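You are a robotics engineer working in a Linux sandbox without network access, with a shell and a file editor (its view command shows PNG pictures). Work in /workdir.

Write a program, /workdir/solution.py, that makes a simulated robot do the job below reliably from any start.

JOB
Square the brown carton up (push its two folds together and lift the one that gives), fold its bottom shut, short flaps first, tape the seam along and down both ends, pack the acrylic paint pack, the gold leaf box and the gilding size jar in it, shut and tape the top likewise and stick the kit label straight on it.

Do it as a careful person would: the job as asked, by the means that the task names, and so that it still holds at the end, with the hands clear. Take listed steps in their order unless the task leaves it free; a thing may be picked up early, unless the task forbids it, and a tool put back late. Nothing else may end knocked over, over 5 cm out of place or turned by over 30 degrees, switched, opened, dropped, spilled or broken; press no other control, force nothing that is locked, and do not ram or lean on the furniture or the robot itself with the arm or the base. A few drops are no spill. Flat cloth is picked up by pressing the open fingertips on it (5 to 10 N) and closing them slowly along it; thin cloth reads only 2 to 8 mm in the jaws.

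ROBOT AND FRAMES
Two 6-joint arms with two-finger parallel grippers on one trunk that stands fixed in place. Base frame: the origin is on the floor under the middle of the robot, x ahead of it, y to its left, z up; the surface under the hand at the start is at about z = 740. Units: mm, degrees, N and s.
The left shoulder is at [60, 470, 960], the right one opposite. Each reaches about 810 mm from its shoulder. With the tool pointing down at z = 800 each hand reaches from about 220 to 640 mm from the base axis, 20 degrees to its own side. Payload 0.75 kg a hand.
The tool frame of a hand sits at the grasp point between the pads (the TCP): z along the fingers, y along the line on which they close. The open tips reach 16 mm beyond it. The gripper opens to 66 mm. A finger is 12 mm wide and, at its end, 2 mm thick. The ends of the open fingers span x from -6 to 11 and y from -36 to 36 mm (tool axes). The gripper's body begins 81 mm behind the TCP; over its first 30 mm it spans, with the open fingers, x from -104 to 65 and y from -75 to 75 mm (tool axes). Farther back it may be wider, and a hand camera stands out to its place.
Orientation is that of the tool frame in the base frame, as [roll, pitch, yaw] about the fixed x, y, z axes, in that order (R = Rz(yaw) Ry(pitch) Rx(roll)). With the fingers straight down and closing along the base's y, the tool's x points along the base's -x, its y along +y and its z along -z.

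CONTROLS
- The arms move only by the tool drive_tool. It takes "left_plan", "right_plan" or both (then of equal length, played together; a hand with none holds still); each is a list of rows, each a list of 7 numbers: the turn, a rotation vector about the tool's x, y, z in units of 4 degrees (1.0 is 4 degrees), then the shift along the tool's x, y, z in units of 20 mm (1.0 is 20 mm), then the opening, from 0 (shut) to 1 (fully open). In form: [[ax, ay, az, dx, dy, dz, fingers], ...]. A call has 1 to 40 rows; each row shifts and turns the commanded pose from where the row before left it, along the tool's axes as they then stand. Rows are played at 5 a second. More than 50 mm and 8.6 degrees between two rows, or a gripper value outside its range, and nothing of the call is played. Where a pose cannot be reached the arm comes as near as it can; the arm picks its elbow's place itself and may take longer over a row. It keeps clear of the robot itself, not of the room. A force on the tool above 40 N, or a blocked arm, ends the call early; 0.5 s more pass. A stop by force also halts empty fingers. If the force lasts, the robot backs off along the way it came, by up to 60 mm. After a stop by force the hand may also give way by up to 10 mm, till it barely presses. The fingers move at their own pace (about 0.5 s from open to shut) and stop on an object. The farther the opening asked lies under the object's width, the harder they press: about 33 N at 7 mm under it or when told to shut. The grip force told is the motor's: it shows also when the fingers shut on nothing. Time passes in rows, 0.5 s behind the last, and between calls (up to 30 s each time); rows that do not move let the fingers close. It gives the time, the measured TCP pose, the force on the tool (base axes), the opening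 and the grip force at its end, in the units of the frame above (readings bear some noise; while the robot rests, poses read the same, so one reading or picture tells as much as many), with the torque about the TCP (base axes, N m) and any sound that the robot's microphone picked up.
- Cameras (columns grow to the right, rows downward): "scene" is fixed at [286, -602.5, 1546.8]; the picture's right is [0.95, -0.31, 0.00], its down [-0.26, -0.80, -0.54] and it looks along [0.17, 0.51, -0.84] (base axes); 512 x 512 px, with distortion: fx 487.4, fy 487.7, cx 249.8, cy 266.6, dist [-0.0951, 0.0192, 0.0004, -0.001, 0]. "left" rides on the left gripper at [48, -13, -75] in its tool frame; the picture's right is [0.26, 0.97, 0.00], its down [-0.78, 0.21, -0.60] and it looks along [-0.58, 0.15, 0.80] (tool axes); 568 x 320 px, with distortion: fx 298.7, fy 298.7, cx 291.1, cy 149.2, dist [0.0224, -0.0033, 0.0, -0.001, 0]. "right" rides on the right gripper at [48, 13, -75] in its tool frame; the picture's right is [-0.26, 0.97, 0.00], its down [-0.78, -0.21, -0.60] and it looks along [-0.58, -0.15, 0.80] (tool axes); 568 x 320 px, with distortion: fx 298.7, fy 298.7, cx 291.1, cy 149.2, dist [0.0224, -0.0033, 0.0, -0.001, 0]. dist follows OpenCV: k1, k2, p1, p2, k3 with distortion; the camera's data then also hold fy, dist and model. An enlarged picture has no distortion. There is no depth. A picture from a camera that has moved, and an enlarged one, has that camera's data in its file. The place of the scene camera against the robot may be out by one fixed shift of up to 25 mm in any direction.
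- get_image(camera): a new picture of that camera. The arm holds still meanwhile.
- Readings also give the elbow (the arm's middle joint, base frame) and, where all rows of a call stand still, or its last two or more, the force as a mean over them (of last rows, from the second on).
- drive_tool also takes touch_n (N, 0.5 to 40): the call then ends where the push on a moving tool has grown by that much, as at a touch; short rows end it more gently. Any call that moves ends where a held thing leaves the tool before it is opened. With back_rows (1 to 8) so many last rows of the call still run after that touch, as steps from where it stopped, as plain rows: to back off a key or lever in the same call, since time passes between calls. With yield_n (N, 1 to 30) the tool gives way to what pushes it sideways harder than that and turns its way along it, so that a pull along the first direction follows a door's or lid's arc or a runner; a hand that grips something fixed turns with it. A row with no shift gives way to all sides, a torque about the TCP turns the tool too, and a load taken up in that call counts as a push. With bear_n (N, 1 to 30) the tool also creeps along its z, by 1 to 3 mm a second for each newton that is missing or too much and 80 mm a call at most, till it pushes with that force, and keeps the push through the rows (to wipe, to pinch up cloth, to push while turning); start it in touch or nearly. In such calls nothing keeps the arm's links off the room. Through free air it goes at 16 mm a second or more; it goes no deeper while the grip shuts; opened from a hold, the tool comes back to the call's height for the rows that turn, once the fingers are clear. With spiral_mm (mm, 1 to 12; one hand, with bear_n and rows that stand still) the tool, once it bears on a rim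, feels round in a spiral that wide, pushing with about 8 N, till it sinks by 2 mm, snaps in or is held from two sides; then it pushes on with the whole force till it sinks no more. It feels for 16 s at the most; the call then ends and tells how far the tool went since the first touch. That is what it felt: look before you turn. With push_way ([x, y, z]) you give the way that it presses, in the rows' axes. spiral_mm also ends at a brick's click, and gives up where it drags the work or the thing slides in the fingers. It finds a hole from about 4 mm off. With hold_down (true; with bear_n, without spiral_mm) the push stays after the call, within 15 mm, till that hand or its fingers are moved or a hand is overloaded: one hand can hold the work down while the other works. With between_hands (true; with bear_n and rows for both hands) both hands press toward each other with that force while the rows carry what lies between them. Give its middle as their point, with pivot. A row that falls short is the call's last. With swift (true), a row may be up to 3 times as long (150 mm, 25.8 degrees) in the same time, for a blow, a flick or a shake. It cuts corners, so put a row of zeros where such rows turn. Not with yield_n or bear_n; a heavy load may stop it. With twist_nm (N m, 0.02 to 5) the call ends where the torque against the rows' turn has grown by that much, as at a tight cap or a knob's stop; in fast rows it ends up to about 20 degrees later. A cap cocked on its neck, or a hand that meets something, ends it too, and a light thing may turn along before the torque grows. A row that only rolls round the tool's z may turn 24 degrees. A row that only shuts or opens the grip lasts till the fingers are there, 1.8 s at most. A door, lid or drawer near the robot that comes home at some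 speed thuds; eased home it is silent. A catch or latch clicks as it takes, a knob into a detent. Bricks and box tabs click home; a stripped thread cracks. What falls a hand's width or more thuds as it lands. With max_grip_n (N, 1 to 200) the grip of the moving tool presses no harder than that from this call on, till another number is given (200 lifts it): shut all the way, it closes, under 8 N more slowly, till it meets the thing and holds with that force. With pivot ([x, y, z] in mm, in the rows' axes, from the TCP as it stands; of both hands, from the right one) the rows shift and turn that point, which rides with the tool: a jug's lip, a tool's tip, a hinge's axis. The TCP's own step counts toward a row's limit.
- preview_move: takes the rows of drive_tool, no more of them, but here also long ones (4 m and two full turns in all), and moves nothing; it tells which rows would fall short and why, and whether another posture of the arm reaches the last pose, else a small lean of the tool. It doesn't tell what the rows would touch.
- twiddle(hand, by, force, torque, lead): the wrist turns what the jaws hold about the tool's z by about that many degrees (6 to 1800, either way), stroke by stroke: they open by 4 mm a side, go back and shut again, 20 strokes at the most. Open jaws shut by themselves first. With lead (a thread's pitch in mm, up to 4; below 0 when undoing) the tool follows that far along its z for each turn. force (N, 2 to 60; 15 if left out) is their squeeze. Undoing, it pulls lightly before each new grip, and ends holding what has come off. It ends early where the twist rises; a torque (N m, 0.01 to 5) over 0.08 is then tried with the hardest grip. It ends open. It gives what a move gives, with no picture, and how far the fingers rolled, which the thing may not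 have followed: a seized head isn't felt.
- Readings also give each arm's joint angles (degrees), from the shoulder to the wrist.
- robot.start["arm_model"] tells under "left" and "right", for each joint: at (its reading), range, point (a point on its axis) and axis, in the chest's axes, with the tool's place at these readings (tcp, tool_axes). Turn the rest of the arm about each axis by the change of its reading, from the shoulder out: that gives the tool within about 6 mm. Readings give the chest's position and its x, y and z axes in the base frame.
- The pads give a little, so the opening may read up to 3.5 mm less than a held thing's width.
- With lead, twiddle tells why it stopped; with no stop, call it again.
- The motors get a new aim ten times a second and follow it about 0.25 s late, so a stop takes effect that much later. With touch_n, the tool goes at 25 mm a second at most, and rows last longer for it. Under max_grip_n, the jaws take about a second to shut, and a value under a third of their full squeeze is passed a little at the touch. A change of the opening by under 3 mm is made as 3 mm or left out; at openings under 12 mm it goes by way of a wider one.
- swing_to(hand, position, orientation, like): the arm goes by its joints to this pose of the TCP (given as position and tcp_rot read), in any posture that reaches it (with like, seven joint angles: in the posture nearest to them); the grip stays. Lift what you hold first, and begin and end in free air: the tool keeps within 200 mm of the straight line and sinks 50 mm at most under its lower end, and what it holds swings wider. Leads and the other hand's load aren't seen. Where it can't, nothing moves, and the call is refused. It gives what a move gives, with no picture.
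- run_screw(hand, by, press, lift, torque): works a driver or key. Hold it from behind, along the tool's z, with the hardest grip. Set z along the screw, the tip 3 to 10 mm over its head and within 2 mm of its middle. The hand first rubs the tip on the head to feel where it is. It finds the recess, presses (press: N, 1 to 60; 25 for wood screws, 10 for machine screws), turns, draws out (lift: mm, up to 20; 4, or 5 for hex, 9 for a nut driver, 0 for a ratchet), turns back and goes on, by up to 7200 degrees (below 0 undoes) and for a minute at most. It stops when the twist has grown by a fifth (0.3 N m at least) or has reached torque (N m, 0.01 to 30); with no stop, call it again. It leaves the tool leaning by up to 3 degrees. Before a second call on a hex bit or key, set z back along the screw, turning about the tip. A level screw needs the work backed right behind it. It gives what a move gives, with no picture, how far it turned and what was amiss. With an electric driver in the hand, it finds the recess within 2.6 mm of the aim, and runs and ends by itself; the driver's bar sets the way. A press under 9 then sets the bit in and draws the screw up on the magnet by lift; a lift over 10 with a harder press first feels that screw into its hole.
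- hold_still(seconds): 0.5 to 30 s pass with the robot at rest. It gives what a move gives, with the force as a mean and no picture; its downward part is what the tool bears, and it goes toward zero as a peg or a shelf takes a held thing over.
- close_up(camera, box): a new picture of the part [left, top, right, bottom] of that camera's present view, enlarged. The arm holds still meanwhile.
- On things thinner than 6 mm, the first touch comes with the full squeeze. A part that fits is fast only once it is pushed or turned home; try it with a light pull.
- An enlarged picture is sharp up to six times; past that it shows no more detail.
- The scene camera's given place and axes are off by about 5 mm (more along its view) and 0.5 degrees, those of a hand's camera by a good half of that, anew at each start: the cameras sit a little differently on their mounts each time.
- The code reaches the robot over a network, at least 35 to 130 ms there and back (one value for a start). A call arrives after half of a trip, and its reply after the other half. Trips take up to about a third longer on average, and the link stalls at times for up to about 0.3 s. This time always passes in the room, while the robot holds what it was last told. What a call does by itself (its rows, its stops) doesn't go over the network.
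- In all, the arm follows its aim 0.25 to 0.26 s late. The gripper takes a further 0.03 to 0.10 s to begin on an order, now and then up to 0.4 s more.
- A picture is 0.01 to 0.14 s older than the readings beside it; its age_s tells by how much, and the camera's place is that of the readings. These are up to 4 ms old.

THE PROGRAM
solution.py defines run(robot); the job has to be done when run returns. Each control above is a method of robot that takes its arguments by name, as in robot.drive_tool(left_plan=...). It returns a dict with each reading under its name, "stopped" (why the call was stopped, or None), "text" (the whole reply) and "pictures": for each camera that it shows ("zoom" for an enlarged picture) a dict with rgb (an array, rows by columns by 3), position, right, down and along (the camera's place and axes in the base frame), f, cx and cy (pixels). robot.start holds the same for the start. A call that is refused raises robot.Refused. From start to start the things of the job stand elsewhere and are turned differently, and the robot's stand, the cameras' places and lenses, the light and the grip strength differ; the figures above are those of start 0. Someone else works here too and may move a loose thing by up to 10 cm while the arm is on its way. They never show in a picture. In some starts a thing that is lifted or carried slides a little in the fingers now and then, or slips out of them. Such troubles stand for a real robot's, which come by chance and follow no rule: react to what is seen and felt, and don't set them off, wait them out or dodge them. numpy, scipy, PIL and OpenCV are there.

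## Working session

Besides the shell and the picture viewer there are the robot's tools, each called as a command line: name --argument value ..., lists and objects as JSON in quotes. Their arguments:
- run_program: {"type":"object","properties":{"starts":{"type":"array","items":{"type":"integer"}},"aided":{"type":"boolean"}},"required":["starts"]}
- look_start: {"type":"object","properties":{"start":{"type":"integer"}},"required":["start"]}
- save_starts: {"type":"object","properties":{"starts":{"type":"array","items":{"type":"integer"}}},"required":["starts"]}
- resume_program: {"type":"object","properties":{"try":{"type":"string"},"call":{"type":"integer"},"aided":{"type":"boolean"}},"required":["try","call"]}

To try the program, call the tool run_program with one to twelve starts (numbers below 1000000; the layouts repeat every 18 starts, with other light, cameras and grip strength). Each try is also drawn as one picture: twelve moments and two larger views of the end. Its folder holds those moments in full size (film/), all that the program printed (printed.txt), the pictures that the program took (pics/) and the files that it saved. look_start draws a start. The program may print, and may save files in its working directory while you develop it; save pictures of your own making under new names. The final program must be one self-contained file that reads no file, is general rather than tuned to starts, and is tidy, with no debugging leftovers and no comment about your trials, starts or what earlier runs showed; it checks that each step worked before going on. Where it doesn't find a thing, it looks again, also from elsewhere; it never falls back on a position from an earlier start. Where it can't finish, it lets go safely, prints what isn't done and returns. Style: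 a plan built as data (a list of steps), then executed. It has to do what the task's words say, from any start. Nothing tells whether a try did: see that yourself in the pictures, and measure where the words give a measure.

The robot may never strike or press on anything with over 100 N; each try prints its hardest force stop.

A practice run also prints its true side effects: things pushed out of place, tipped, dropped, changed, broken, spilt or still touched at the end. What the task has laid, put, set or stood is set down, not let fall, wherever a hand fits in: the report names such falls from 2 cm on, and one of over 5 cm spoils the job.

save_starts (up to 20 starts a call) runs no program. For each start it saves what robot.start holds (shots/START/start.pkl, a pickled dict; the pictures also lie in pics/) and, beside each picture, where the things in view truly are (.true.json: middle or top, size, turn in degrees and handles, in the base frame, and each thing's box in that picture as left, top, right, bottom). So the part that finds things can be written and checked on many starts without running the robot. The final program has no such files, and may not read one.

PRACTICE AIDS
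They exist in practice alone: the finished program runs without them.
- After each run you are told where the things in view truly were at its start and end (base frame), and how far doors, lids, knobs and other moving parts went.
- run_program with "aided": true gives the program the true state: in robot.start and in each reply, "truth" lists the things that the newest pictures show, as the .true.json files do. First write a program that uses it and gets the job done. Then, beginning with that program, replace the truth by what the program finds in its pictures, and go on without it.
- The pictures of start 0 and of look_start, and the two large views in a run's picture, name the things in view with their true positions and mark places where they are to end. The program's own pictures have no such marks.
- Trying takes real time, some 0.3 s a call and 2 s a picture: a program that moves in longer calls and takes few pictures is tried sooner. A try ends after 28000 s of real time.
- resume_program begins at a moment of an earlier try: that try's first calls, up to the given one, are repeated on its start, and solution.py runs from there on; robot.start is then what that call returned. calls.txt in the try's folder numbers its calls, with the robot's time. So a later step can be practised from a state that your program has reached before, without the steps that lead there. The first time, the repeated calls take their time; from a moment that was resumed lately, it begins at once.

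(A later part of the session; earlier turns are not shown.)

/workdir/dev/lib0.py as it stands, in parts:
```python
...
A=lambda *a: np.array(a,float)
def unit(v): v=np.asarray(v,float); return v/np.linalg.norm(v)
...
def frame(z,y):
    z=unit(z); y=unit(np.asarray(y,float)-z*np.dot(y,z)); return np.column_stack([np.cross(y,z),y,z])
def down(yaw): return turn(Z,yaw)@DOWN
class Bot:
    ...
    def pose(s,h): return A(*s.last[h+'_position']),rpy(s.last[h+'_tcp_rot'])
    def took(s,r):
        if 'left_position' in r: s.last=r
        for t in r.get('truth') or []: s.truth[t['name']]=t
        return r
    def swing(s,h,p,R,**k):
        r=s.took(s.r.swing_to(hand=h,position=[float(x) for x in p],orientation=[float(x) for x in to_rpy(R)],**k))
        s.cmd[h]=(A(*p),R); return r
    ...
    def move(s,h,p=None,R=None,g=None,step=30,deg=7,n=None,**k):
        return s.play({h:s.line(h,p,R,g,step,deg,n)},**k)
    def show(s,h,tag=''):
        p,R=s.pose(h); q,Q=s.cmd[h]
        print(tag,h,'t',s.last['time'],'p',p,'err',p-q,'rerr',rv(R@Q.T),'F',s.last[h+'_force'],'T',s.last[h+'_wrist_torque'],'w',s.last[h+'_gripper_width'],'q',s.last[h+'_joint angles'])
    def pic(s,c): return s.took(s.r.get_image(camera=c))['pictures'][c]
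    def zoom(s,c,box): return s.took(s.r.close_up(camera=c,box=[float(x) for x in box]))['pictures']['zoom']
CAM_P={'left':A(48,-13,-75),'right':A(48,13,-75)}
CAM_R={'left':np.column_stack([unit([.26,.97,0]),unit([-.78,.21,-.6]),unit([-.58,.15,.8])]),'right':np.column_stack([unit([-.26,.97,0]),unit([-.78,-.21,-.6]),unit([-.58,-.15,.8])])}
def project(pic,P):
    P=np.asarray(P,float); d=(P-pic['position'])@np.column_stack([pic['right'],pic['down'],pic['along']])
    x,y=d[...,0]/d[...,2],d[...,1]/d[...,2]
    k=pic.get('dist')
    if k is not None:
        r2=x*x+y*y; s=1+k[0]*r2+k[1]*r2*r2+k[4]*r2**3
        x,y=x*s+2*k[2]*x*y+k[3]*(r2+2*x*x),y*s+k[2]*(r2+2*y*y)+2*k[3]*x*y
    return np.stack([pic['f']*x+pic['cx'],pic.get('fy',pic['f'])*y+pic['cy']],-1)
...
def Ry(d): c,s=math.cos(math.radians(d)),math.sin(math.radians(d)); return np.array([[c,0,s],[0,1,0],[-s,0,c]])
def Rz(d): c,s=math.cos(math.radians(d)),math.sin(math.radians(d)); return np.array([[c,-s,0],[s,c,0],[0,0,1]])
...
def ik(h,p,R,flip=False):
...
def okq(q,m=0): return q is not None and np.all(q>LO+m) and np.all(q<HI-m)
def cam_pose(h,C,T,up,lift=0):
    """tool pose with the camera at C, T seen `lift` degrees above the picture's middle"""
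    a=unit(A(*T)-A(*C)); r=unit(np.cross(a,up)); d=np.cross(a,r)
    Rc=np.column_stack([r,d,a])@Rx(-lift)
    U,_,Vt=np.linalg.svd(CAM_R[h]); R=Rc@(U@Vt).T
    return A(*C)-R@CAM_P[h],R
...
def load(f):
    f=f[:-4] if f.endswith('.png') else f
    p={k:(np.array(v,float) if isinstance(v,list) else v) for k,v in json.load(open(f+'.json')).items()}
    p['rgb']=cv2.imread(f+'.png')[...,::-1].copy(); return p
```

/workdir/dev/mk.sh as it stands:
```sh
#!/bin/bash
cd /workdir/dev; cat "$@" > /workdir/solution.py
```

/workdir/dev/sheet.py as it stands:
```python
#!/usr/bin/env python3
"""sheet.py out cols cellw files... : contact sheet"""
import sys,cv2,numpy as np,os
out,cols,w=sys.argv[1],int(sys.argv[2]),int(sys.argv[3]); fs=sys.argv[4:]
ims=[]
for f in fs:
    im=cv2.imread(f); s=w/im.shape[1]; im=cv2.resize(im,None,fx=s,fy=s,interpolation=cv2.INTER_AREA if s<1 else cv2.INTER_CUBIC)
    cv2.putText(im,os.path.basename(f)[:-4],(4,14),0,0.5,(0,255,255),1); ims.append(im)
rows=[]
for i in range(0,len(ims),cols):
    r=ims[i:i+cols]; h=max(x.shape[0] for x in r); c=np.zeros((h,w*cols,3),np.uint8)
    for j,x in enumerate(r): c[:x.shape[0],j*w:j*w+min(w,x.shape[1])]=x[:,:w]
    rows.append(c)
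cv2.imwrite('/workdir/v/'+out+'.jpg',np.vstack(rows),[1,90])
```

View /workdir/v/a.jpg

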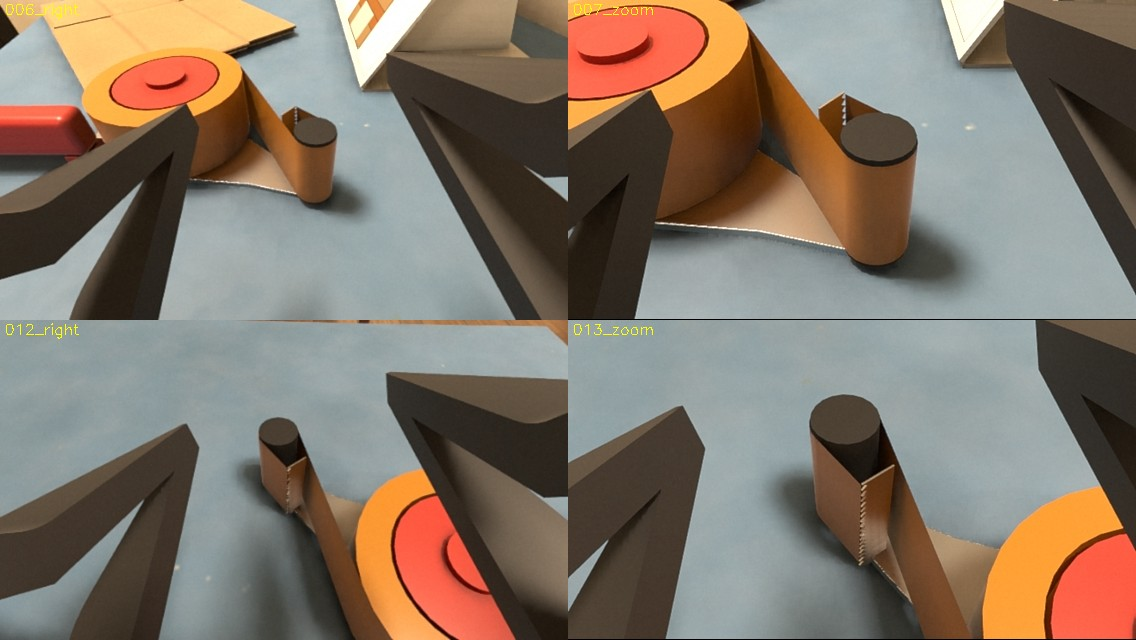

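```bash
cd /workdir; cat > dev/t.py <<'E'
exec(open('/workdir/dev/lib0.py').read())
import itertools
def corners(t):
    s=A(*t['size'])/2; R=Rz(t['yaw']); return np.array([A(*t['centre'])+R@(s*c) for c in itertools.product((-1,1),repeat=3)])
for i in range(18):
    for c in ['scene','left','right']:
        p=load(f'/workdir/shots/{i}/pics/000_{c}')
        H,W=p['rgb'].shape[:2]; out=[]
        for t in json.load(open(f'/workdir/shots/{i}/pics/000_{c}.true.json'))['things']:
            if 'box' in t and t['name'] in('acrylic paint pack','gold leaf box','kit label'):
                bx=A(*t['box'])
                if bx[0]<2 or bx[1]<2 or bx[2]>W-2 or bx[3]>H-2: continue
                uv=project(p,corners(t)); d=bx-np.r_[uv.min(0),uv.max(0)]
                out.append(np.round((d[:2]+d[2:])/2,1).tolist())
        if out: print(i,c,out)
E
python3 dev/t.py
```

```text
0 scene [[-3.2, 5.2], [-2.0, 5.9], [-1.5, 0.8]]
0 left [[0.8, -2.4]]
1 scene [[-6.4, -5.1], [-18.2, -0.9], [-8.4, -1.3]]
1 left [[-13.7, 12.6], [-1.0, 6.4], [-21.5, 14.3]]
2 scene [[-1.5, -1.4], [-2.3, -1.8], [-1.3, -1.5]]
2 left [[15.7, -0.4]]
3 scene [[-8.8, -9.0], [-7.7, -7.4], [-7.6, -7.6]]
3 left [[3.1, -11.0], [0.3, -8.8], [6.0, -6.2]]
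4 scene [[3.4, -2.0], [4.2, -2.8], [4.9, -2.6]]
4 left [[12.5, -23.6], [19.2, -5.8]]
4 right [[-47.9, 16.3]]
5 scene [[3.7, -0.6], [4.0, 1.6], [3.7, -0.3]]
5 left [[-5.6, -8.9], [-0.5, -4.2]]
5 right [[-6.0, -33.6], [-49.4, 3.2]]
6 scene [[13.9, 1.6], [7.5, 2.8], [10.4, 2.2]]
6 left [[-4.0, -20.3], [1.2, -12.4], [1.8, -6.7]]
7 scene [[-8.9, -9.3], [-13.9, -14.9], [-4.5, -10.3]]
7 left [[20.0, 6.6]]
7 right [[-8.6, 12.8]]
8 scene [[-9.6, -0.8], [-10.7, -1.4], [-10.3, -1.4]]
8 left [[-2.8, 14.0], [-3.5, 7.7]]
9 scene [[-0.1, -6.8], [-1.3, -8.1], [0.9, -6.5]]
9 left [[8.1, 13.8], [16.9, 7.3]]
10 scene [[9.9, -5.5], [7.7, -7.3], [6.6, -6.4]]
10 left [[4.7, 8.8], [-2.0, 5.7]]
10 right [[-16.1, 18.5]]
11 scene [[3.1, 4.3], [3.6, 1.9], [1.9, 3.7]]
11 left [[7.9, -3.6], [7.8, -2.2]]
11 right [[-14.6, 16.6]]
12 scene [[-1.9, -0.4], [4.5, -1.0], [5.0, 0.7]]
12 left [[-6.9, 0.9], [-9.1, -2.5], [-10.2, 1.2]]
13 scene [[9.0, -0.8], [9.3, -1.1], [9.8, -0.6]]
13 left [[-20.4, -11.7]]
14 scene [[1.4, -2.9], [1.6, -3.3], [1.1, -2.4]]
14 left [[0.6, 1.2], [-2.7, 5.2]]
15 scene [[-11.0, 3.2], [-1.1, 0.5], [3.0, 3.7]]
15 left [[10.1, -8.4], [11.9, 1.4]]
16 scene [[4.8, 2.2], [4.9, 2.0], [6.8, 2.6]]
16 left [[-6.2, -5.1], [3.9, -6.6]]
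16 right [[31.2, -17.3]]
17 scene [[4.2, 2.3], [4.3, 1.4], [2.5, 1.0]]
17 left [[-9.1, -2.6], [-8.3, -3.9]]
```

```bash
cd /workdir; cat > dev/e1.py <<'E'
def run(robot):
    b=Bot(robot)
    b.swing('right',(150,-900,1000),down(-70))
    sc=robot.start['pictures']['scene']
    P=A(470,-50,1050); a=unit(P-sc['position'])
    z=unit(np.cross(a,Z)); 
    for k,(y,g) in enumerate([(np.cross(a,z),0),(np.cross(a,z),1),(a,0)]):
        R=frame(z,y)
        if R[2,0]<0 and k==2: R=frame(z,-y)
        q=ik('left',P,R); print(q)
        if k!=1: b.swing('left',P,R)
        b.move('left',g=g,n=4); b.show('left')
        p,R=b.pose('left'); u,v=project(sc,p-R[:,2]*80)
        print('pose',p.tolist(),R.tolist())
        b.zoom('scene',[u-75,v-75,u+75,v+75])
    b.pic('left')
    b.swing('left',(150,900,1000),down(70))
    b.pic('scene')
E
dev/mk.sh lib0.py e1.py
```

```text
(no output)
```

run_program --starts '[8]' --aided true

```text
start 8: the program ran to its end; ended at 20 s after 12 calls; force stops 0; side effects: none; picture: runs/006_start8/film.png
truly, at the start (base frame, mm): brown carton middle [460.0, -75.0, 742.0], turned -90.0 degrees; acrylic paint pack middle [429.0, 278.0, 754.0], turned -23.0 degrees; brown carton inside top [415.0, -75.0, 818.0], turned -90.0 degrees; gold leaf box middle [326.0, 116.0, 756.0], turned -108.0 degrees; gilding size jar middle [459.0, 153.0, 760.0], turned -18.0 degrees; kit label middle [555.0, 140.0, 815.0], turned -90.0 degrees; brown carton front bottom flap middle [371.0, -75.0, 742.0], turned to 0.0 degrees (shut 90.0, open 0.0); brown carton left bottom flap middle [375.0, -45.0, 748.0], turned to 0.0 degrees (shut 90.0, open 0.0); brown carton back bottom flap middle [371.0, -225.0, 751.0], turned to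 0.0 degrees (shut 90.0, open 0.0); brown carton right bottom flap middle [375.0, -255.0, 744.0], turned to -0.0 degrees (shut 90.0, open 0.0); brown carton left wall middle [460.0, -45.0, 748.0], turned to 2.0 degrees (shut 90.0, open 0.0); brown carton back wall middle [460.0, -225.0, 751.0], turned to 178.0 degrees (shut 90.0, open 0.0); brown carton right wall middle [460.0, -255.0, 744.0], turned to 2.0 degrees (shut 90.0, open 0.0); label feeder middle [581.0, 140.0, 777.0], turned -90.0 degrees; brown carton left top flap middle [545.0, -45.0, 748.0], turned to 0.0 degrees (shut 90.0, open 0.0); brown carton front top flap middle [549.0, -75.0, 742.0], turned to 0.0 degrees (shut 90.0, open 0.0)
truly, at the end (base frame, mm): acrylic paint pack middle [429.0, 278.0, 754.0], turned -23.0 degrees; brown carton inside top [415.0, -75.0, 818.0], turned -90.0 degrees; gold leaf box middle [326.0, 116.0, 756.0], turned -108.0 degrees; gilding size jar middle [459.0, 153.0, 760.0], turned -18.0 degrees; kit label middle [555.0, 140.0, 815.0], turned -90.0 degrees
truly, parts that move: brown carton front bottom flap turns from 90 (shut) to 0 (open) degrees: 0 at the start, 0 to 0 on the way, 0 at the end; brown carton left bottom flap turns from 90 (shut) to 0 (open) degrees: 0 at the start, 0 to 0 on the way, 0 at the end; brown carton back bottom flap turns from 90 (shut) to 0 (open) degrees: 0 at the start, 0 to 0 on the way, 0 at the end; brown carton right bottom flap turns from 90 (shut) to 0 (open) degrees: -0 at the start, -0 to -0 on the way, -0 at the end; brown carton left wall turns from 90 (shut) to 0 (open) degrees: 2 at the start, 2 to 2 on the way, 2 at the end; brown carton back wall turns from 90 (shut) to 0 (open) degrees: 178 at the start, 178 to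 178 on the way, 178 at the end; brown carton right wall turns from 90 (shut) to 0 (open) degrees: 2 at the start, 2 to 2 on the way, 2 at the end; brown carton left top flap turns from 90 (shut) to 0 (open) degrees: 0 at the start, 0 to 0 on the way, 0 at the end
[  64.5   37.8   73.8 -108.8   50.8 -127.3]
 left t 8.5 p [ 472.2  -47.1 1035.4] err [  2.2   2.9 -14.6] rerr [1.5 0.9 0.3] F [-3.9, 9.9, 1.8] T [0.08, 0.01, -0.16] w 0.0 q [64.2, 38.5, 0.0, 74.6, 71.4, -50.7, 52.5]
pose [472.2, -47.1, 1035.4] [[-0.2610485402081323, -0.13527820284518405, 0.9557999097563156], [-0.8812851022926909, -0.3706674107434519, -0.2931590678960951], [0.39394190959095143, -0.9188609679639912, -0.022456478355083104]]
[  64.5   37.8   73.8 -108.8   50.8 -127.3]
 left t 10.3 p [ 472.   -47.3 1035.1] err [  2.    2.7 -14.9] rerr [1.2 1.3 0.4] F [-3.0, 10.1, 0.9] T [-0.07, -0.03, -0.05] w 66.0 q [64.3, 38.5, 0.0, 74.5, 71.9, -50.6, 52.5]
pose [472.0, -47.3, 1035.1] [[-0.25719251148390376, -0.14078900729167565, 0.9560494063919642], [-0.8795297972026649, -0.3757616661088855, -0.29194264182492147], [0.4003490325568952, -0.9159594017798495, -0.027185040405691543]]
[  64.5   37.8   73.8 -108.8   50.8  -37.3]
 left t 14.0 p [ 471.7  -48.  1036. ] err [  1.7   2.  -14. ] rerr [1.3 0.9 0.3] F [-1.7, 5.5, 1.5] T [0.04, 0.09, -0.05] w 0.0 q [64.3, 38.6, 0.0, 74.4, 71.5, -50.8, 142.5]
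pose [471.7, -48.0, 1036.0] [[0.13583257847639463, -0.2609460828734693, 0.955749262336857], [0.3731969421901924, -0.8801546323127293, -0.2933459826865443], [0.9177546256839809, 0.39652864341865224, -0.02216939296009378]]
```

```bash
cd /workdir; ls runs/006_start8/pics/*.png; dev/sheet.py a 3 512 $(ls runs/006_start8/pics/*.png | grep -v 000_)
```

```text
runs/006_start8/pics/000_left.png
runs/006_start8/pics/000_right.png
runs/006_start8/pics/000_scene.png
runs/006_start8/pics/005_zoom.png
runs/006_start8/pics/007_zoom.png
runs/006_start8/pics/011_zoom.png
runs/006_start8/pics/012_left.png
runs/006_start8/pics/015_scene.png
```

View /workdir/v/a.jpg

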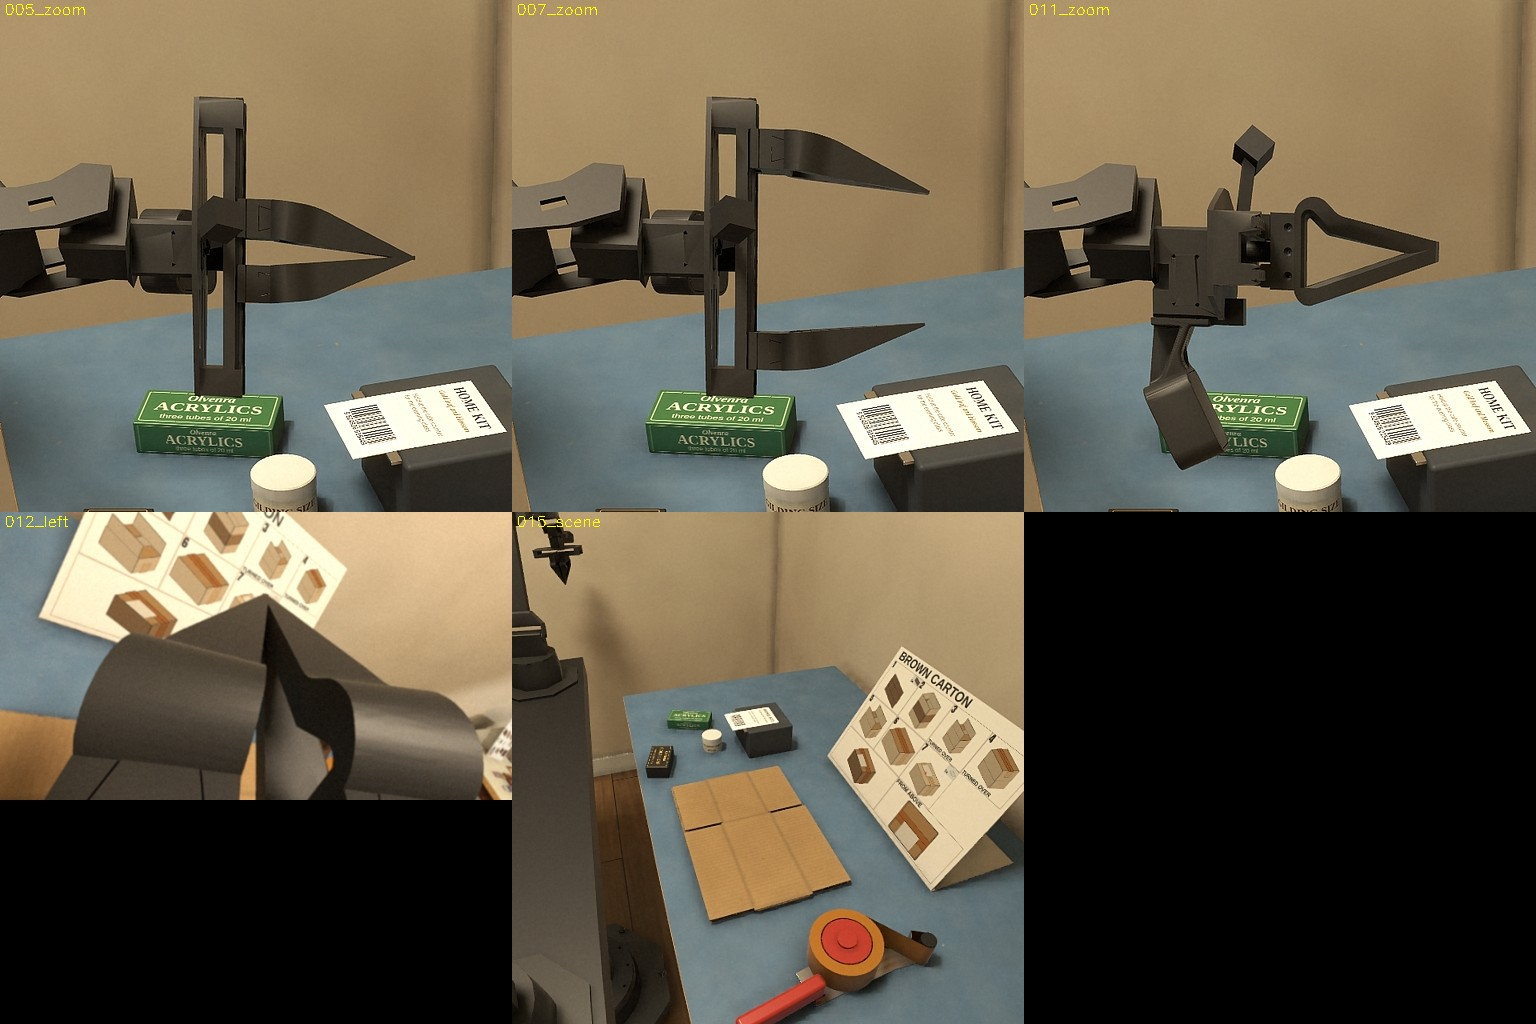

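```bash
cd /workdir; cat >> dev/lib0.py <<'E'
def hand_points(g=1):
    o=33*g; P=[]
    for s in(-1,1):
        P+=[(x,s*(o+1),16) for x in(-6,6)]+[(x,s*(o+26),z) for x in(-26,26) for z in(-50,-68)]+[(x,s*75,z) for x in(-30,30) for z in(-70,-97)]
        P+=[(-104,s*21,-105),(-92,s*21,-86),(-60,s*21,-125),(30,s*25,-130),(-30,s*25,-130),(30,s*30,-200),(-30,s*30,-200)]
    P+=[(62,y,z) for y in(-26,26) for z in(-64,-88)]
    return np.array(P,float)
E
cat > dev/e2.py <<'E'
def run(robot):
    b=Bot(robot); rng=np.random.default_rng(1)
    c=[t for t in robot.start['truth'] if t['name']=='brown carton'][0]
    M=A(*c['centre'])+Rz(c['yaw'])@A(75,0,5)
    park={'left':((150,850,1020),down(70)),'right':((150,-850,1020),down(-70))}
    for h in park: b.swing(h,*park[h])
    sc=b.pic('scene')
    u,v=project(sc,M); b.zoom('scene',[u-115,v-115,u+115,v+115])
    for dx in(-90,90):
        for dy in(-130,0,130):
            u,v=project(sc,M+A(dx,dy,0)); b.zoom('scene',[u-45,v-45,u+45,v+45])
    rec=[]
    for h in('right','left'):
        S=[]
        while len(S)<30:
            e=rng.uniform(35,90); az=rng.uniform(0,360); d=rng.uniform(280,460)
            C=M+d*Rz(az)@Ry(-e)@X
            p,R=cam_pose(h,C,M,Rz(rng.uniform(0,360))@X+Z*rng.uniform(0,1),rng.uniform(5,12))
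            q=ik(h,p,R)
            if not okq(q,6) or q[2]<20: continue
            if abs(q[3])>90:
                q=ik(h,p,R,True)
                if not okq(q,6): continue
            P=p+hand_points()@R.T
            if P[:,2].min()<900 or P[:,0].max()>620 or (P[P[:,0]<230][:,2]<960).any() or abs(q[4])<12: continue
            S.append((q,p,R))
        q0=ik(h,*park[h])
        while S:
            i=int(np.argmin([np.abs(s[0]-q0).sum() for s in S])); q0,p,R=S.pop(i)
            try: b.swing(h,p,R,like=[float(x) for x in np.insert(q0,2,0)])
            except robot.Refused as e: print('ref',e); continue
            r=b.took(robot.hold_still(seconds=0.5))
            pic=b.pic(h)
            rec.append(dict(h=h,pic=pic,r={k:v for k,v in r.items() if k.startswith(h)},cmd=(p,R)))
        b.swing(h,*park[h])
    pickle.dump(rec,open('cal.pkl','wb'))
E
dev/mk.sh lib0.py e2.py
```

```text
(no output)
```

run_program --starts '[8,13]' --aided true

```text
start 8: the program ran to its end; ended at 163 s after 192 calls; force stops 0; side effects: none; picture: runs/007_start8/film.png
truly, at the start (base frame, mm): brown carton middle [460.0, -75.0, 742.0], turned -90.0 degrees; acrylic paint pack middle [429.0, 278.0, 754.0], turned -23.0 degrees; brown carton inside top [415.0, -75.0, 818.0], turned -90.0 degrees; gold leaf box middle [326.0, 116.0, 756.0], turned -108.0 degrees; gilding size jar middle [459.0, 153.0, 760.0], turned -18.0 degrees; kit label middle [555.0, 140.0, 815.0], turned -90.0 degrees; brown carton front bottom flap middle [371.0, -75.0, 742.0], turned to 0.0 degrees (shut 90.0, open 0.0); brown carton left bottom flap middle [375.0, -45.0, 748.0], turned to 0.0 degrees (shut 90.0, open 0.0); brown carton back bottom flap middle [371.0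, -225.0, 751.0], turned to 0.0 degrees (shut 90.0, open 0.0); brown carton right bottom flap middle [375.0, -255.0, 744.0], turned to -0.0 degrees (shut 90.0, open 0.0); brown carton left wall middle [460.0, -45.0, 748.0], turned to 2.0 degrees (shut 90.0, open 0.0); brown carton back wall middle [460.0, -225.0, 751.0], turned to 178.0 degrees (shut 90.0, open 0.0); brown carton right wall middle [460.0, -255.0, 744.0], turned to 2.0 degrees (shut 90.0, open 0.0); label feeder middle [581.0, 140.0, 777.0], turned -90.0 degrees; brown carton left top flap middle [545.0, -45.0, 748.0], turned to 0.0 degrees (shut 90.0, open 0.0); brown carton front top flap middle [549.0, -75.0, 742.0], turned to 0.0 degrees (shut 90.0, open 0.0)
truly, at the end (base frame, mm): acrylic paint pack middle [429.0, 278.0, 754.0], turned -23.0 degrees; brown carton inside top [415.0, -75.0, 818.0], turned -90.0 degrees; gold leaf box middle [326.0, 116.0, 756.0], turned -108.0 degrees; gilding size jar middle [459.0, 153.0, 760.0], turned -18.0 degrees; kit label middle [555.0, 140.0, 815.0], turned -90.0 degrees
truly, parts that move: brown carton front bottom flap turns from 90 (shut) to 0 (open) degrees: 0 at the start, 0 to 0 on the way, 0 at the end; brown carton left bottom flap turns from 90 (shut) to 0 (open) degrees: 0 at the start, 0 to 0 on the way, 0 at the end; brown carton back bottom flap turns from 90 (shut) to 0 (open) degrees: 0 at the start, 0 to 0 on the way, 0 at the end; brown carton right bottom flap turns from 90 (shut) to 0 (open) degrees: -0 at the start, -0 to -0 on the way, -0 at the end; brown carton left wall turns from 90 (shut) to 0 (open) degrees: 2 at the start, 2 to 2 on the way, 2 at the end; brown carton back wall turns from 90 (shut) to 0 (open) degrees: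 178 at the start, 178 to 178 on the way, 178 at the end; brown carton right wall turns from 90 (shut) to 0 (open) degrees: 2 at the start, 2 to 2 on the way, 2 at the end; brown carton left top flap turns from 90 (shut) to 0 (open) degrees: 0 at the start, 0 to 0 on the way, 0 at the end

start 13: the program ran to its end; ended at 179 s after 192 calls; force stops 0; side effects: none; picture: runs/007_start13/film.png
truly, at the start (base frame, mm): brown carton middle [410.0, -125.0, 742.0], turned -90.0 degrees; acrylic paint pack middle [320.0, 199.0, 754.0], turned 149.0 degrees; brown carton inside top [365.0, -125.0, 818.0], turned -90.0 degrees; gold leaf box middle [301.0, 39.0, 756.0], turned 50.0 degrees; gilding size jar middle [423.0, 211.0, 760.0], turned 166.0 degrees; kit label middle [505.0, 90.0, 815.0], turned -90.0 degrees; brown carton left bottom flap middle [325.0, -95.0, 748.0], turned to 0.0 degrees (shut 90.0, open 0.0); brown carton front bottom flap middle [321.0, -125.0, 742.0], turned to 0.0 degrees (shut 90.0, open 0.0); brown carton left wall middle [410.0, -95.0, 748.0], turned to 2.0 degrees (shut 90.0, open 0.0); brown carton back bottom flap middle [321.0, -275.0, 751.0], turned to 0.0 degrees (shut 90.0, open 0.0); brown carton back wall middle [410.0, -275.0, 751.0], turned to 178.0 degrees (shut 90.0, open 0.0); brown carton right bottom flap middle [325.0, -305.0, 744.0], turned to -0.0 degrees (shut 90.0, open 0.0); brown carton left top flap middle [495.0, -95.0, 748.0], turned to 0.0 degrees (shut 90.0, open 0.0); label feeder middle [531.0, 90.0, 777.0], turned -90.0 degrees; brown carton front top flap middle [499.0, -125.0, 742.0], turned to 0.0 degrees (shut 90.0, open 0.0); brown carton right wall middle [410.0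, -305.0, 744.0], turned to 2.0 degrees (shut 90.0, open 0.0)
truly, at the end (base frame, mm): brown carton middle [410.0, -125.0, 742.0], turned -90.0 degrees; acrylic paint pack middle [320.0, 199.0, 754.0], turned 149.0 degrees; brown carton inside top [365.0, -125.0, 818.0], turned -90.0 degrees; gold leaf box middle [301.0, 39.0, 756.0], turned 50.0 degrees; gilding size jar middle [423.0, 211.0, 760.0], turned 166.0 degrees; kit label middle [505.0, 90.0, 815.0], turned -90.0 degrees
truly, parts that move: brown carton left bottom flap turns from 90 (shut) to 0 (open) degrees: 0 at the start, 0 to 0 on the way, 0 at the end; brown carton front bottom flap turns from 90 (shut) to 0 (open) degrees: 0 at the start, 0 to 0 on the way, 0 at the end; brown carton left wall turns from 90 (shut) to 0 (open) degrees: 2 at the start, 2 to 2 on the way, 2 at the end; brown carton back bottom flap turns from 90 (shut) to 0 (open) degrees: 0 at the start, 0 to 0 on the way, 0 at the end; brown carton back wall turns from 90 (shut) to 0 (open) degrees: 178 at the start, 178 to 178 on the way, 178 at the end; brown carton right bottom flap turns from 90 (shut) to 0 (open) degrees: -0 at the start, -0 to -0 on the way, -0 at the end; brown carton left top flap turns from 90 (shut) to 0 (open) degrees: 0 at the start, 0 to 0 on the way, 0 at the end; brown carton front top flap turns from 90 (shut) to 0 (open) degrees: 0 at the start, 0 to 0 on the way, 0 at the end
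```

```bash
cd /workdir; ls runs runs/007*/ 
```

```text
runs:
002_start1
003_start0
004_start3
005_start3
006_start8
007_start13
007_start8

runs/007_start13/:
cal.pkl
calls.txt
film
film.png
pics
printed.txt
solution.py

runs/007_start8/:
cal.pkl
calls.txt
film
film.png
pics
printed.txt
solution.py
```

```bash
cd /workdir; cat > dev/t.py <<'E'
exec(open('/workdir/dev/lib0.py').read())
import glob
fs=sorted(glob.glob('/workdir/runs/007_start8/pics/*_zoom.png'))
# rectified mosaic on z=748
s=2.6
gx,gy=np.meshgrid(np.arange(300,640,1/s),np.arange(70,-370,-1/s))
P=np.stack([gx,gy,gx*0+748],-1); out=None
for f in fs:
    p=load(f); uv=project(p,P).astype(np.float32)
    im=cv2.remap(p['rgb'],uv[...,0],uv[...,1],cv2.INTER_CUBIC); ok=(uv.min(-1)>2)&(uv.max(-1)<509)
    if out is None: out=im
    out[ok]=im[ok]
cv2.imwrite('/workdir/v/a.jpg',np.rot90(out[...,::-1]),[1,92])
E
python3 dev/t.py
```

```text
(no output)
```

View /workdir/v/a.jpg

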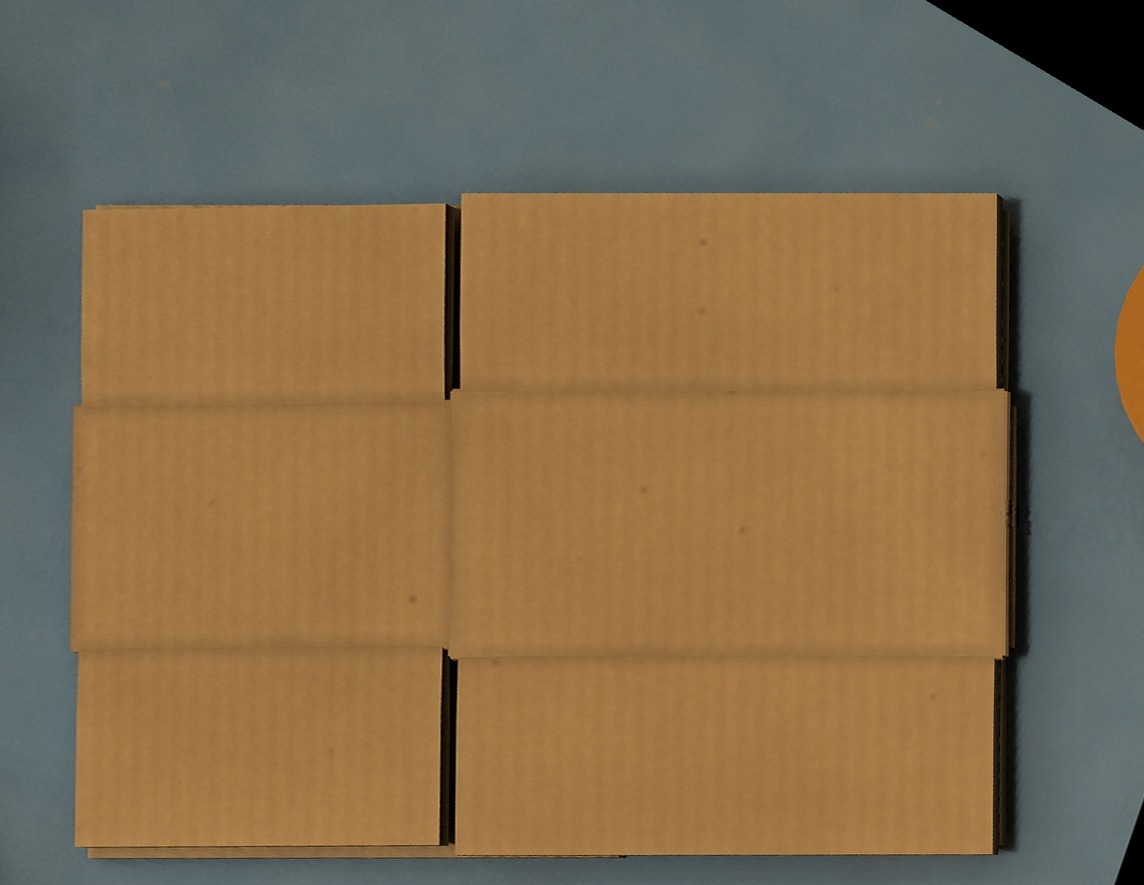

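```bash
cd /workdir; cat > dev/vis0.py <<'E'
from scipy.optimize import least_squares
L,W,HS,HL,FL,TH=210.,150.,94.,101.,75.,3.5
FW={'long':204.,'short':142.}
WALLS=('front','right','back','left')
def carton(p,R,ang,top=(0,0,0,0),bot=(0,0,0,0),dims=None):
    """panels (centre, axes, half sizes); frame: origin mid of the front wall's inner face, x along it to the right, y into the carton, z to the top"""
    L_,W_,HS_,HL_,FL_,TH_,FWL,FWS=dims if dims is not None else (L,W,HS,HL,FL,TH,FW['long'],FW['short'])
    d=A(math.cos(math.radians(ang)),math.sin(math.radians(ang)),0)
    c=[A(-L_/2,0,0),A(L_/2,0,0),A(L_/2,0,0)+W_*d,A(-L_/2,0,0)+W_*d]
    C,Ax,S=[],[],[]
    for i in range(4):
        a,b=c[i],c[(i+1)%4]; t=unit(b-a); n=np.cross(t,Z); m=(a+b)/2
        h=(HS_ if i%2 else HL_)/2; w=(FWS if i%2 else FWL)/2
        C.append(m+n*TH_/2); Ax.append(np.column_stack([t,n,Z])); S.append(((W_ if i%2 else L_)/2,TH_/2,h))
        for s,f in((1,top[i]),(-1,bot[i])):
            f=math.radians(f); e=s*Z*math.cos(f)-n*math.sin(f); o=n*math.cos(f)+s*Z*math.sin(f)
            C.append(m+s*h*Z+e*FL_/2+o*TH_/2); Ax.append(np.column_stack([t,o,e])); S.append((w,TH_/2,FL_/2))
    return np.array(C)@R.T+p,R@np.array(Ax),np.array(S)
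def flat_pose(c,yaw):
    x=Rz(yaw)@X; return A(c[0],c[1],740+TH),np.column_stack([x,Z,np.cross(x,Z)])
def hits(o,D,boxes):
    """distance along each ray D from o to each box (inf: missed)"""
    C,Ax,S=boxes
    oo=np.einsum('bij,bi->bj',Ax,o-C); dd=np.einsum('bij,ni->nbj',Ax,D); dd[np.abs(dd)<1e-9]=1e-9
    t1=(-S-oo)/dd; t2=(S-oo)/dd; lo=np.minimum(t1,t2).max(-1); hi=np.maximum(t1,t2).min(-1)
    return np.where((lo<=hi)&(lo>0),lo,np.inf)
def edge_samples(boxes,gap=12):
    I,U,T=[],[],[]
    for i,s in enumerate(boxes[2]):
        for k in range(3):
            if s[k]<5: continue
            n=max(2,int(2*s[k]/gap)); j,l=[a for a in range(3) if a!=k]
            for a in(-1,1):
                for b in(-1,1):
                    u=np.zeros((n,3)); u[:,k]=(np.arange(n)+.5)/n*2-1; u[:,j]=a; u[:,l]=b
                    I+=[i]*n; U.append(u); T+=[k]*n
    return np.array(I),np.vstack(U),np.array(T)
def at(boxes,I,U): return boxes[0][I]+np.einsum('nij,nj->ni',boxes[1][I],U*boxes[2][I])
def outline(pic,boxes,gap=12):
    I,U,T=edge_samples(boxes,gap); P=at(boxes,I,U); o=pic['position']; D=P-o
    side=np.cross(boxes[1][I,:,T],D); side/=np.linalg.norm(side,axis=1)[:,None]
    side*=np.sign(np.einsum('ni,ni->n',side,P-boxes[0][I]))[:,None]
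    keep=np.isinf(hits(o,D+side*.05,boxes).min(1))&np.isinf(hits(o,D+side*3,boxes).min(1))&(D@pic['along']>20)
    uv=project(pic,P); n=project(pic,P+side)-uv
    t=project(pic,P+boxes[1][I,:,T])-uv; m=np.stack([t[:,1],-t[:,0]],1); m/=np.linalg.norm(m,axis=1)[:,None]+1e-9
    m*=np.sign((m*n).sum(1))[:,None]
    H,Wd=pic['rgb'].shape[:2]; keep&=(uv>3).all(1)&(uv[:,0]<Wd-4)&(uv[:,1]<H-4)
    return I[keep],U[keep],uv[keep],m[keep]
def warm(rgb,sig=.8):
    f=cv2.GaussianBlur(rgb.astype(np.float32),(0,0),sig)
    return (f[...,0]-f[...,2])/(f.sum(-1)+30)
def finger_mask(pic,h,g,grow=7):
    m=np.zeros(pic['rgb'].shape[:2],np.uint8); cam=dict(pic,position=CAM_P[h],right=CAM_R[h][:,0],down=CAM_R[h][:,1],along=CAM_R[h][:,2],dist=None)
    for s in(-1,1):
        o=33*g; P=[(x,s*(o+y),16) for x in(-6,7) for y in(0,2)]+[(x,s*(o+y),-48) for x in(-26,26) for y in(6,26)]
        cv2.fillConvexPoly(m,cv2.convexHull(np.round(project(cam,np.array(P))).astype(np.int32)),1)
    return cv2.dilate(m,np.ones((2*grow+1,2*grow+1),np.uint8))>0
def find_edges(f,mask,uv,n,r):
    s=np.arange(-r-3,r+3.01,.5); q=(uv[:,None]+n[:,None]*s[None,:,None]).astype(np.float32)
    v=cv2.remap(f,q[...,0],q[...,1],cv2.INTER_LINEAR,borderMode=cv2.BORDER_REPLICATE)
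    bad=cv2.remap(mask.astype(np.uint8),q[...,0],q[...,1],cv2.INTER_NEAREST,borderValue=1)>0
    k=np.r_[np.ones(4),0,-np.ones(4)].astype(np.float32)/4
    g=cv2.filter2D(v,-1,k[None]); g[cv2.dilate(bad.astype(np.uint8),np.ones((1,7),np.uint8))>0]=0; g[:,:5]=0; g[:,-5:]=0
    j=np.argmax(g*(1-.4*(s/(r+3))**2),1).clip(1,len(s)-2); i=np.arange(len(j))
    a,b,c=g[i,j-1],g[i,j],g[i,j+1]; den=a-2*b+c
    off=s[j]+.5*np.clip(np.where(den<-1e-6,.5*(a-c)/np.minimum(den,-1e-6),0),-1,1)
    return off,np.where((a>0)&(c>0),b,0)
def moved(pic,x,about=None):
    Q=Rot.from_rotvec(np.radians(x[3:6])).as_matrix(); c=pic['position'] if about is None else about
    return dict(pic,position=c+Q@(pic['position']-c)+x[:3],right=Q@pic['right'],down=Q@pic['down'],along=Q@pic['along'])
def locate_cam(pic,boxes,mask,radii=(40,25,12,6,3,2),sig=A(15,15,15,3,3,3)):
    f=warm(pic['rgb']); x=np.zeros(6)
    lin=cv2.GaussianBlur(pic['rgb'].astype(np.float32),(0,0),.6); lin=(lin[...,0]-lin[...,2])/400
    for r in radii:
        I,U,uv,n=outline(moved(pic,x),boxes,8); off,st=find_edges(f if r>3 else lin,mask,uv,n,r); ok=st>.04
        P=at(boxes,I,U)[ok]; tgt=(uv+n*off[:,None])[ok]; n=n[ok]; sc=max(.4,r/6)
        res=lambda x: np.r_[((project(moved(pic,x),P)-tgt)*n).sum(1)/sc,x/sig]
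        s=least_squares(res,x,loss='cauchy'); x=s.x
    e=s.fun[:-6]*sc
    return x,np.linalg.inv(s.jac.T@s.jac),(np.abs(e)<1).sum(),len(ok),np.median(np.abs(e)),(I[ok],U[ok],tgt,n)
E
cat > dev/t.py <<'E'
exec(open('/workdir/dev/lib0.py').read()); exec(open('/workdir/dev/vis0.py').read())
import sys
for run,c in(('007_start8',(460,-75)),('007_start13',(410,-125))):
    rec=pickle.load(open(f'/workdir/runs/{run}/cal.pkl','rb')); B=carton(*flat_pose(c,-90),2.1); ims=[]
    for r in rec:
        h=r['h']; pic=r['pic']; m=finger_mask(pic,h,1)
        x,cov,n,N,e,obs=locate_cam(pic,B,m); r.update(x=x,cov=cov,n=n,obs=obs,B=B)
        p=A(*r['r'][h+'_position']); Q=Rot.from_rotvec(np.radians(x[3:])).as_matrix(); dp=pic['position']+Q@(p-pic['position'])+x[:3]-p
        if run=='007_start8': print(h[0],np.round(np.delete(r['r'][h+'_joint angles'],2)).astype(int),'dp',dp,'dr',x[3:],n,N,round(e,2))
        im=pic['rgb'][...,::-1].copy(); im[m]//=2
        for u in outline(moved(pic,x),B,8)[2]: cv2.circle(im,tuple(np.round(u).astype(int)),1,(0,255,0),-1)
        ims.append(cv2.resize(im,None,fx=.5,fy=.5,interpolation=cv2.INTER_AREA))
    pickle.dump(rec,open(f'/workdir/dev/{run}.pkl','wb'))
    if run=='007_start8': cv2.imwrite('/workdir/v/a.jpg',np.vstack([np.hstack(ims[i:i+4]) for i in range(0,60,12)]))
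E
python3 dev/t.py
```

```text
r [38 31 70 10 90 27] dp [-1.7 -1.9  0.8] dr [ 1.5 -0.5  0.4] 53 99 0.08
r [24 19 69 33 90 68] dp [-3.7 -5.  -1.1] dr [ 1.6 -1.7 -0.3] 80 120 0.1
r [21 19 79 37 79 77] dp [-3.1 -4.5 -0.3] dr [ 1.1 -1.9 -0.5] 68 106 0.06
r [13  9 89 41 77 74] dp [-1.8 -3.8 -0.6] dr [ 0.9 -1.7 -0.6] 71 102 0.12
r [ 12   9 101  45  71  51] dp [-7.8 -2.2 -2.3] dr [ 0.6 -3.  -0.9] 69 101 0.07
r [35 12 94 17 57 98] dp [-1.4 -4.2 -0.5] dr [ 0.7 -1.3 -0.1] 59 92 0.09
r [27 21 72 26 81 90] dp [-0.5 -3.4 -0.2] dr [ 1.  -1.2 -0.2] 64 95 0.08
r [19 28 60 37 88 93] dp [ 1.7 -4.1 -0.2] dr [ 1.1 -0.9 -0.6] 73 109 0.13
r [ 31  34  41  16  90 138] dp [-0.3  0.7  2. ] dr [ 0.1 -1.   0.3] 78 115 0.09
r [ 49  38  38  -2  93 138] dp [-0.7 -3.3 -0.9] dr [ 0.4 -0.7  0.6] 80 104 0.04
r [ 32  16  68   8  72 159] dp [-0.3 -7.1 -0.3] dr [ 1.  -0.6 -0.1] 81 117 0.13
r [ 37  11 106   4  30 159] dp [ 2.2 -4.7  0.9] dr [ 0.2 -0.1 -0.4] 60 103 0.07
r [ 44 -12 123   9  48  36] dp [-0.9  0.2  2.1] dr [ 0.6 -0.5 -0. ] 74 116 0.06
r [ 32 -37 152  57  24  51] dp [ 1.4 -3.9  2.5] dr [-0.2 -0.7 -1.2] 89 104 0.1
r [  36    0  120   -6   24 -159] dp [-1.1 -2.6  2.1] dr [-0.2 -0.5 -0.1] 50 89 0.06
r [  31   15   87    1   60 -154] dp [-0.1 -3.9 -0.3] dr [ 0.6  0.  -0.1] 55 92 0.08
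r [  45   11   78  -14   67 -167] dp [ 1.1 -5.4 -0. ] dr [0.5 0.2 0.4] 81 113 0.16
r [  52   12   83  -24   67 -145] dp [-1.4 -4.4  0.6] dr [0.3 0.1 0.4] 58 95 0.1
r [  56   13   86  -33   65 -136] dp [-0.5 -7.8  1. ] dr [0.7 0.4 0.3] 70 109 0.08
r [  52   15   91  -29   57 -138] dp [-2.  -2.3  0.6] dr [-0.1  0.   0.3] 54 93 0.08
r [ 52  15 104 -35  55 -68] dp [-3.  -1.3 -1.7] dr [0.1 0.6 0.4] 60 93 0.09
r [ 58   8 104 -46  60 -91] dp [ 1.8 -2.  -0. ] dr [-0.4  1.7  0.5] 72 117 0.11
r [ 61  26  83 -44  78 -87] dp [-0.7 -1.  -1.6] dr [-0.5  1.1  0.5] 66 112 0.13
r [ 51  37  54 -28  97 -90] dp [ 2.6 -1.4 -1.9] dr [0.3 1.5 0.5] 66 100 0.07
r [ 48  37  42 -29 106 -99] dp [ 3.6 -4.3 -2.3] dr [0.7 1.4 0.6] 75 117 0.09
r [  47   37   61  -23   80 -128] dp [-0.1  1.  -0.4] dr [-0.4  0.5  0.7] 56 100 0.08
r [  74   34   56  -42   84 -167] dp [-1.   3.6 -5.4] dr [-1.5 -0.   0.6] 98 123 0.13
r [  31   50   36   -2   95 -146] dp [-1.7 -1.1  1. ] dr [ 0.3 -0.3  0.5] 59 102 0.06
r [ 28  30  68  -2  89 -82] dp [-1.9  0.9 -0.3] dr [0.9 0.  0.3] 65 101 0.09
r [ 58  46  39 -29 118 -42] dp [ 0.1  0.4 -2.8] dr [0.4 0.9 0.7] 68 97 0.1
l [ 39  28  63  25  84 -16] dp [2.6 5.8 0.3] dr [-1.9  2.4  1.5] 84 127 0.11
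l [ 54  37  45   1  92 -26] dp [ 2.4  8.1 -0. ] dr [-1.8  2.5  1.3] 95 123 0.19
l [ 56  44  33  -2  97 -26] dp [ 2.6  8.5 -0.1] dr [-1.7  2.4  1. ] 83 118 0.11
l [46 53 22 28 96 37] dp [0.7 5.5 4.1] dr [-1.1  2.5  0.7] 73 112 0.08
l [ 40  52  32  37  71 113] dp [-1.4  2.4  5.3] dr [-1.2  2.2  0.8] 55 94 0.07
l [ 48  45  45  31  59 113] dp [1.1 1.3 4.1] dr [-0.9  2.9  1.2] 62 100 0.1
l [ 58  43  46  10  55 129] dp [1.7 1.9 1.2] dr [-0.8  3.2  1.5] 66 97 0.11
l [ 58  32  82  14  20 122] dp [3.5 1.6 1.3] dr [-0.5  2.9  2.3] 46 85 0.12
l [ 62  31  86  -1  13 131] dp [5.5 3.4 1.2] dr [-0.7  3.3  2.6] 57 95 0.12
l [ 65  17  87 -15  30 163] dp [5.4 2.2 0.2] dr [-0.7  3.6  2.2] 72 94 0.04
l [ 74  28  78 -27  36 143] dp [ 2.3  4.8 -3.6] dr [-0.5  2.8  2.4] 73 98 0.13
l [ 45  37  72  40  33 136] dp [8.1 3.7 3.2] dr [-1.8  3.9  1.8] 68 106 0.16
l [ 38  22  90  46  28 158] dp [2.6 7.7 3.2] dr [-2.7  2.3  2. ] 78 110 0.12
l [ 51  22  96  51  18 101] dp [13.   0.1  7.8] dr [-0.6  4.8  1.9] 61 96 0.09
l [ 58  10 105  53  13  81] dp [9.5 3.9 6.5] dr [-1.3  4.4  1.8] 133 147 0.09
l [45 39 73 58 39 76] dp [3.8 3.4 4.5] dr [-1.4  2.8  1.7] 58 102 0.06
l [38 25 88 66 46 62] dp [2.8 2.7 5.1] dr [-1.4  2.4  1.7] 71 109 0.08
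l [44 33 80 55 50 32] dp [8.4 3.7 8.4] dr [-1.3  4.   2. ] 85 131 0.08
l [34 21 85 51 66 18] dp [5.9 6.1 6.1] dr [-1.7  3.1  1.6] 89 118 0.09
l [30 51 51 64 71 80] dp [24.3  1.6 -4.4] dr [-1.2  7.6  0.9] 60 104 0.11
l [70 32 71 -8 59 45] dp [-0.9  4.6 -0.2] dr [-0.7  2.4  2.4] 101 149 0.08
l [ 69  13 104 -50  42 -34] dp [ 5.6 12.6 -4.7] dr [-2.2  2.4  2.6] 90 114 0.13
l [ 52  23  89  -7  34 -90] dp [ 3.3  1.6 -1. ] dr [-1.8  2.4  2.5] 76 108 0.06
l [  49   27   74   -2   48 -108] dp [ 0.9  6.8 -4. ] dr [-2.7  2.4  2.2] 84 112 0.15
l [  41   27   64    8   60 -129] dp [-2.   6.6 -4.2] dr [-3.   2.2  1.8] 99 117 0.11
l [  58   26   67  -14   46 -153] dp [ 3.4  5.6 -1.1] dr [-1.9  3.1  1.6] 83 116 0.14
l [  58   47   32   -6   68 -168] dp [3.1 2.8 0.1] dr [-1.5  3.2  1.2] 81 119 0.09
l [  84   51   36  -49   67 -165] dp [ 4.8  0.2 -4.3] dr [-0.3  3.2  1.8] 76 106 0.11
l [  85   49   45  -62   75 -114] dp [ 5.8  4.9 -4.4] dr [-1.2  2.9  1.6] 96 135 0.09
l [ 75  49  30 -45  90 -91] dp [ 6.6  2.4 -1.9] dr [-1.1  3.   1.4] 106 167 0.1
```

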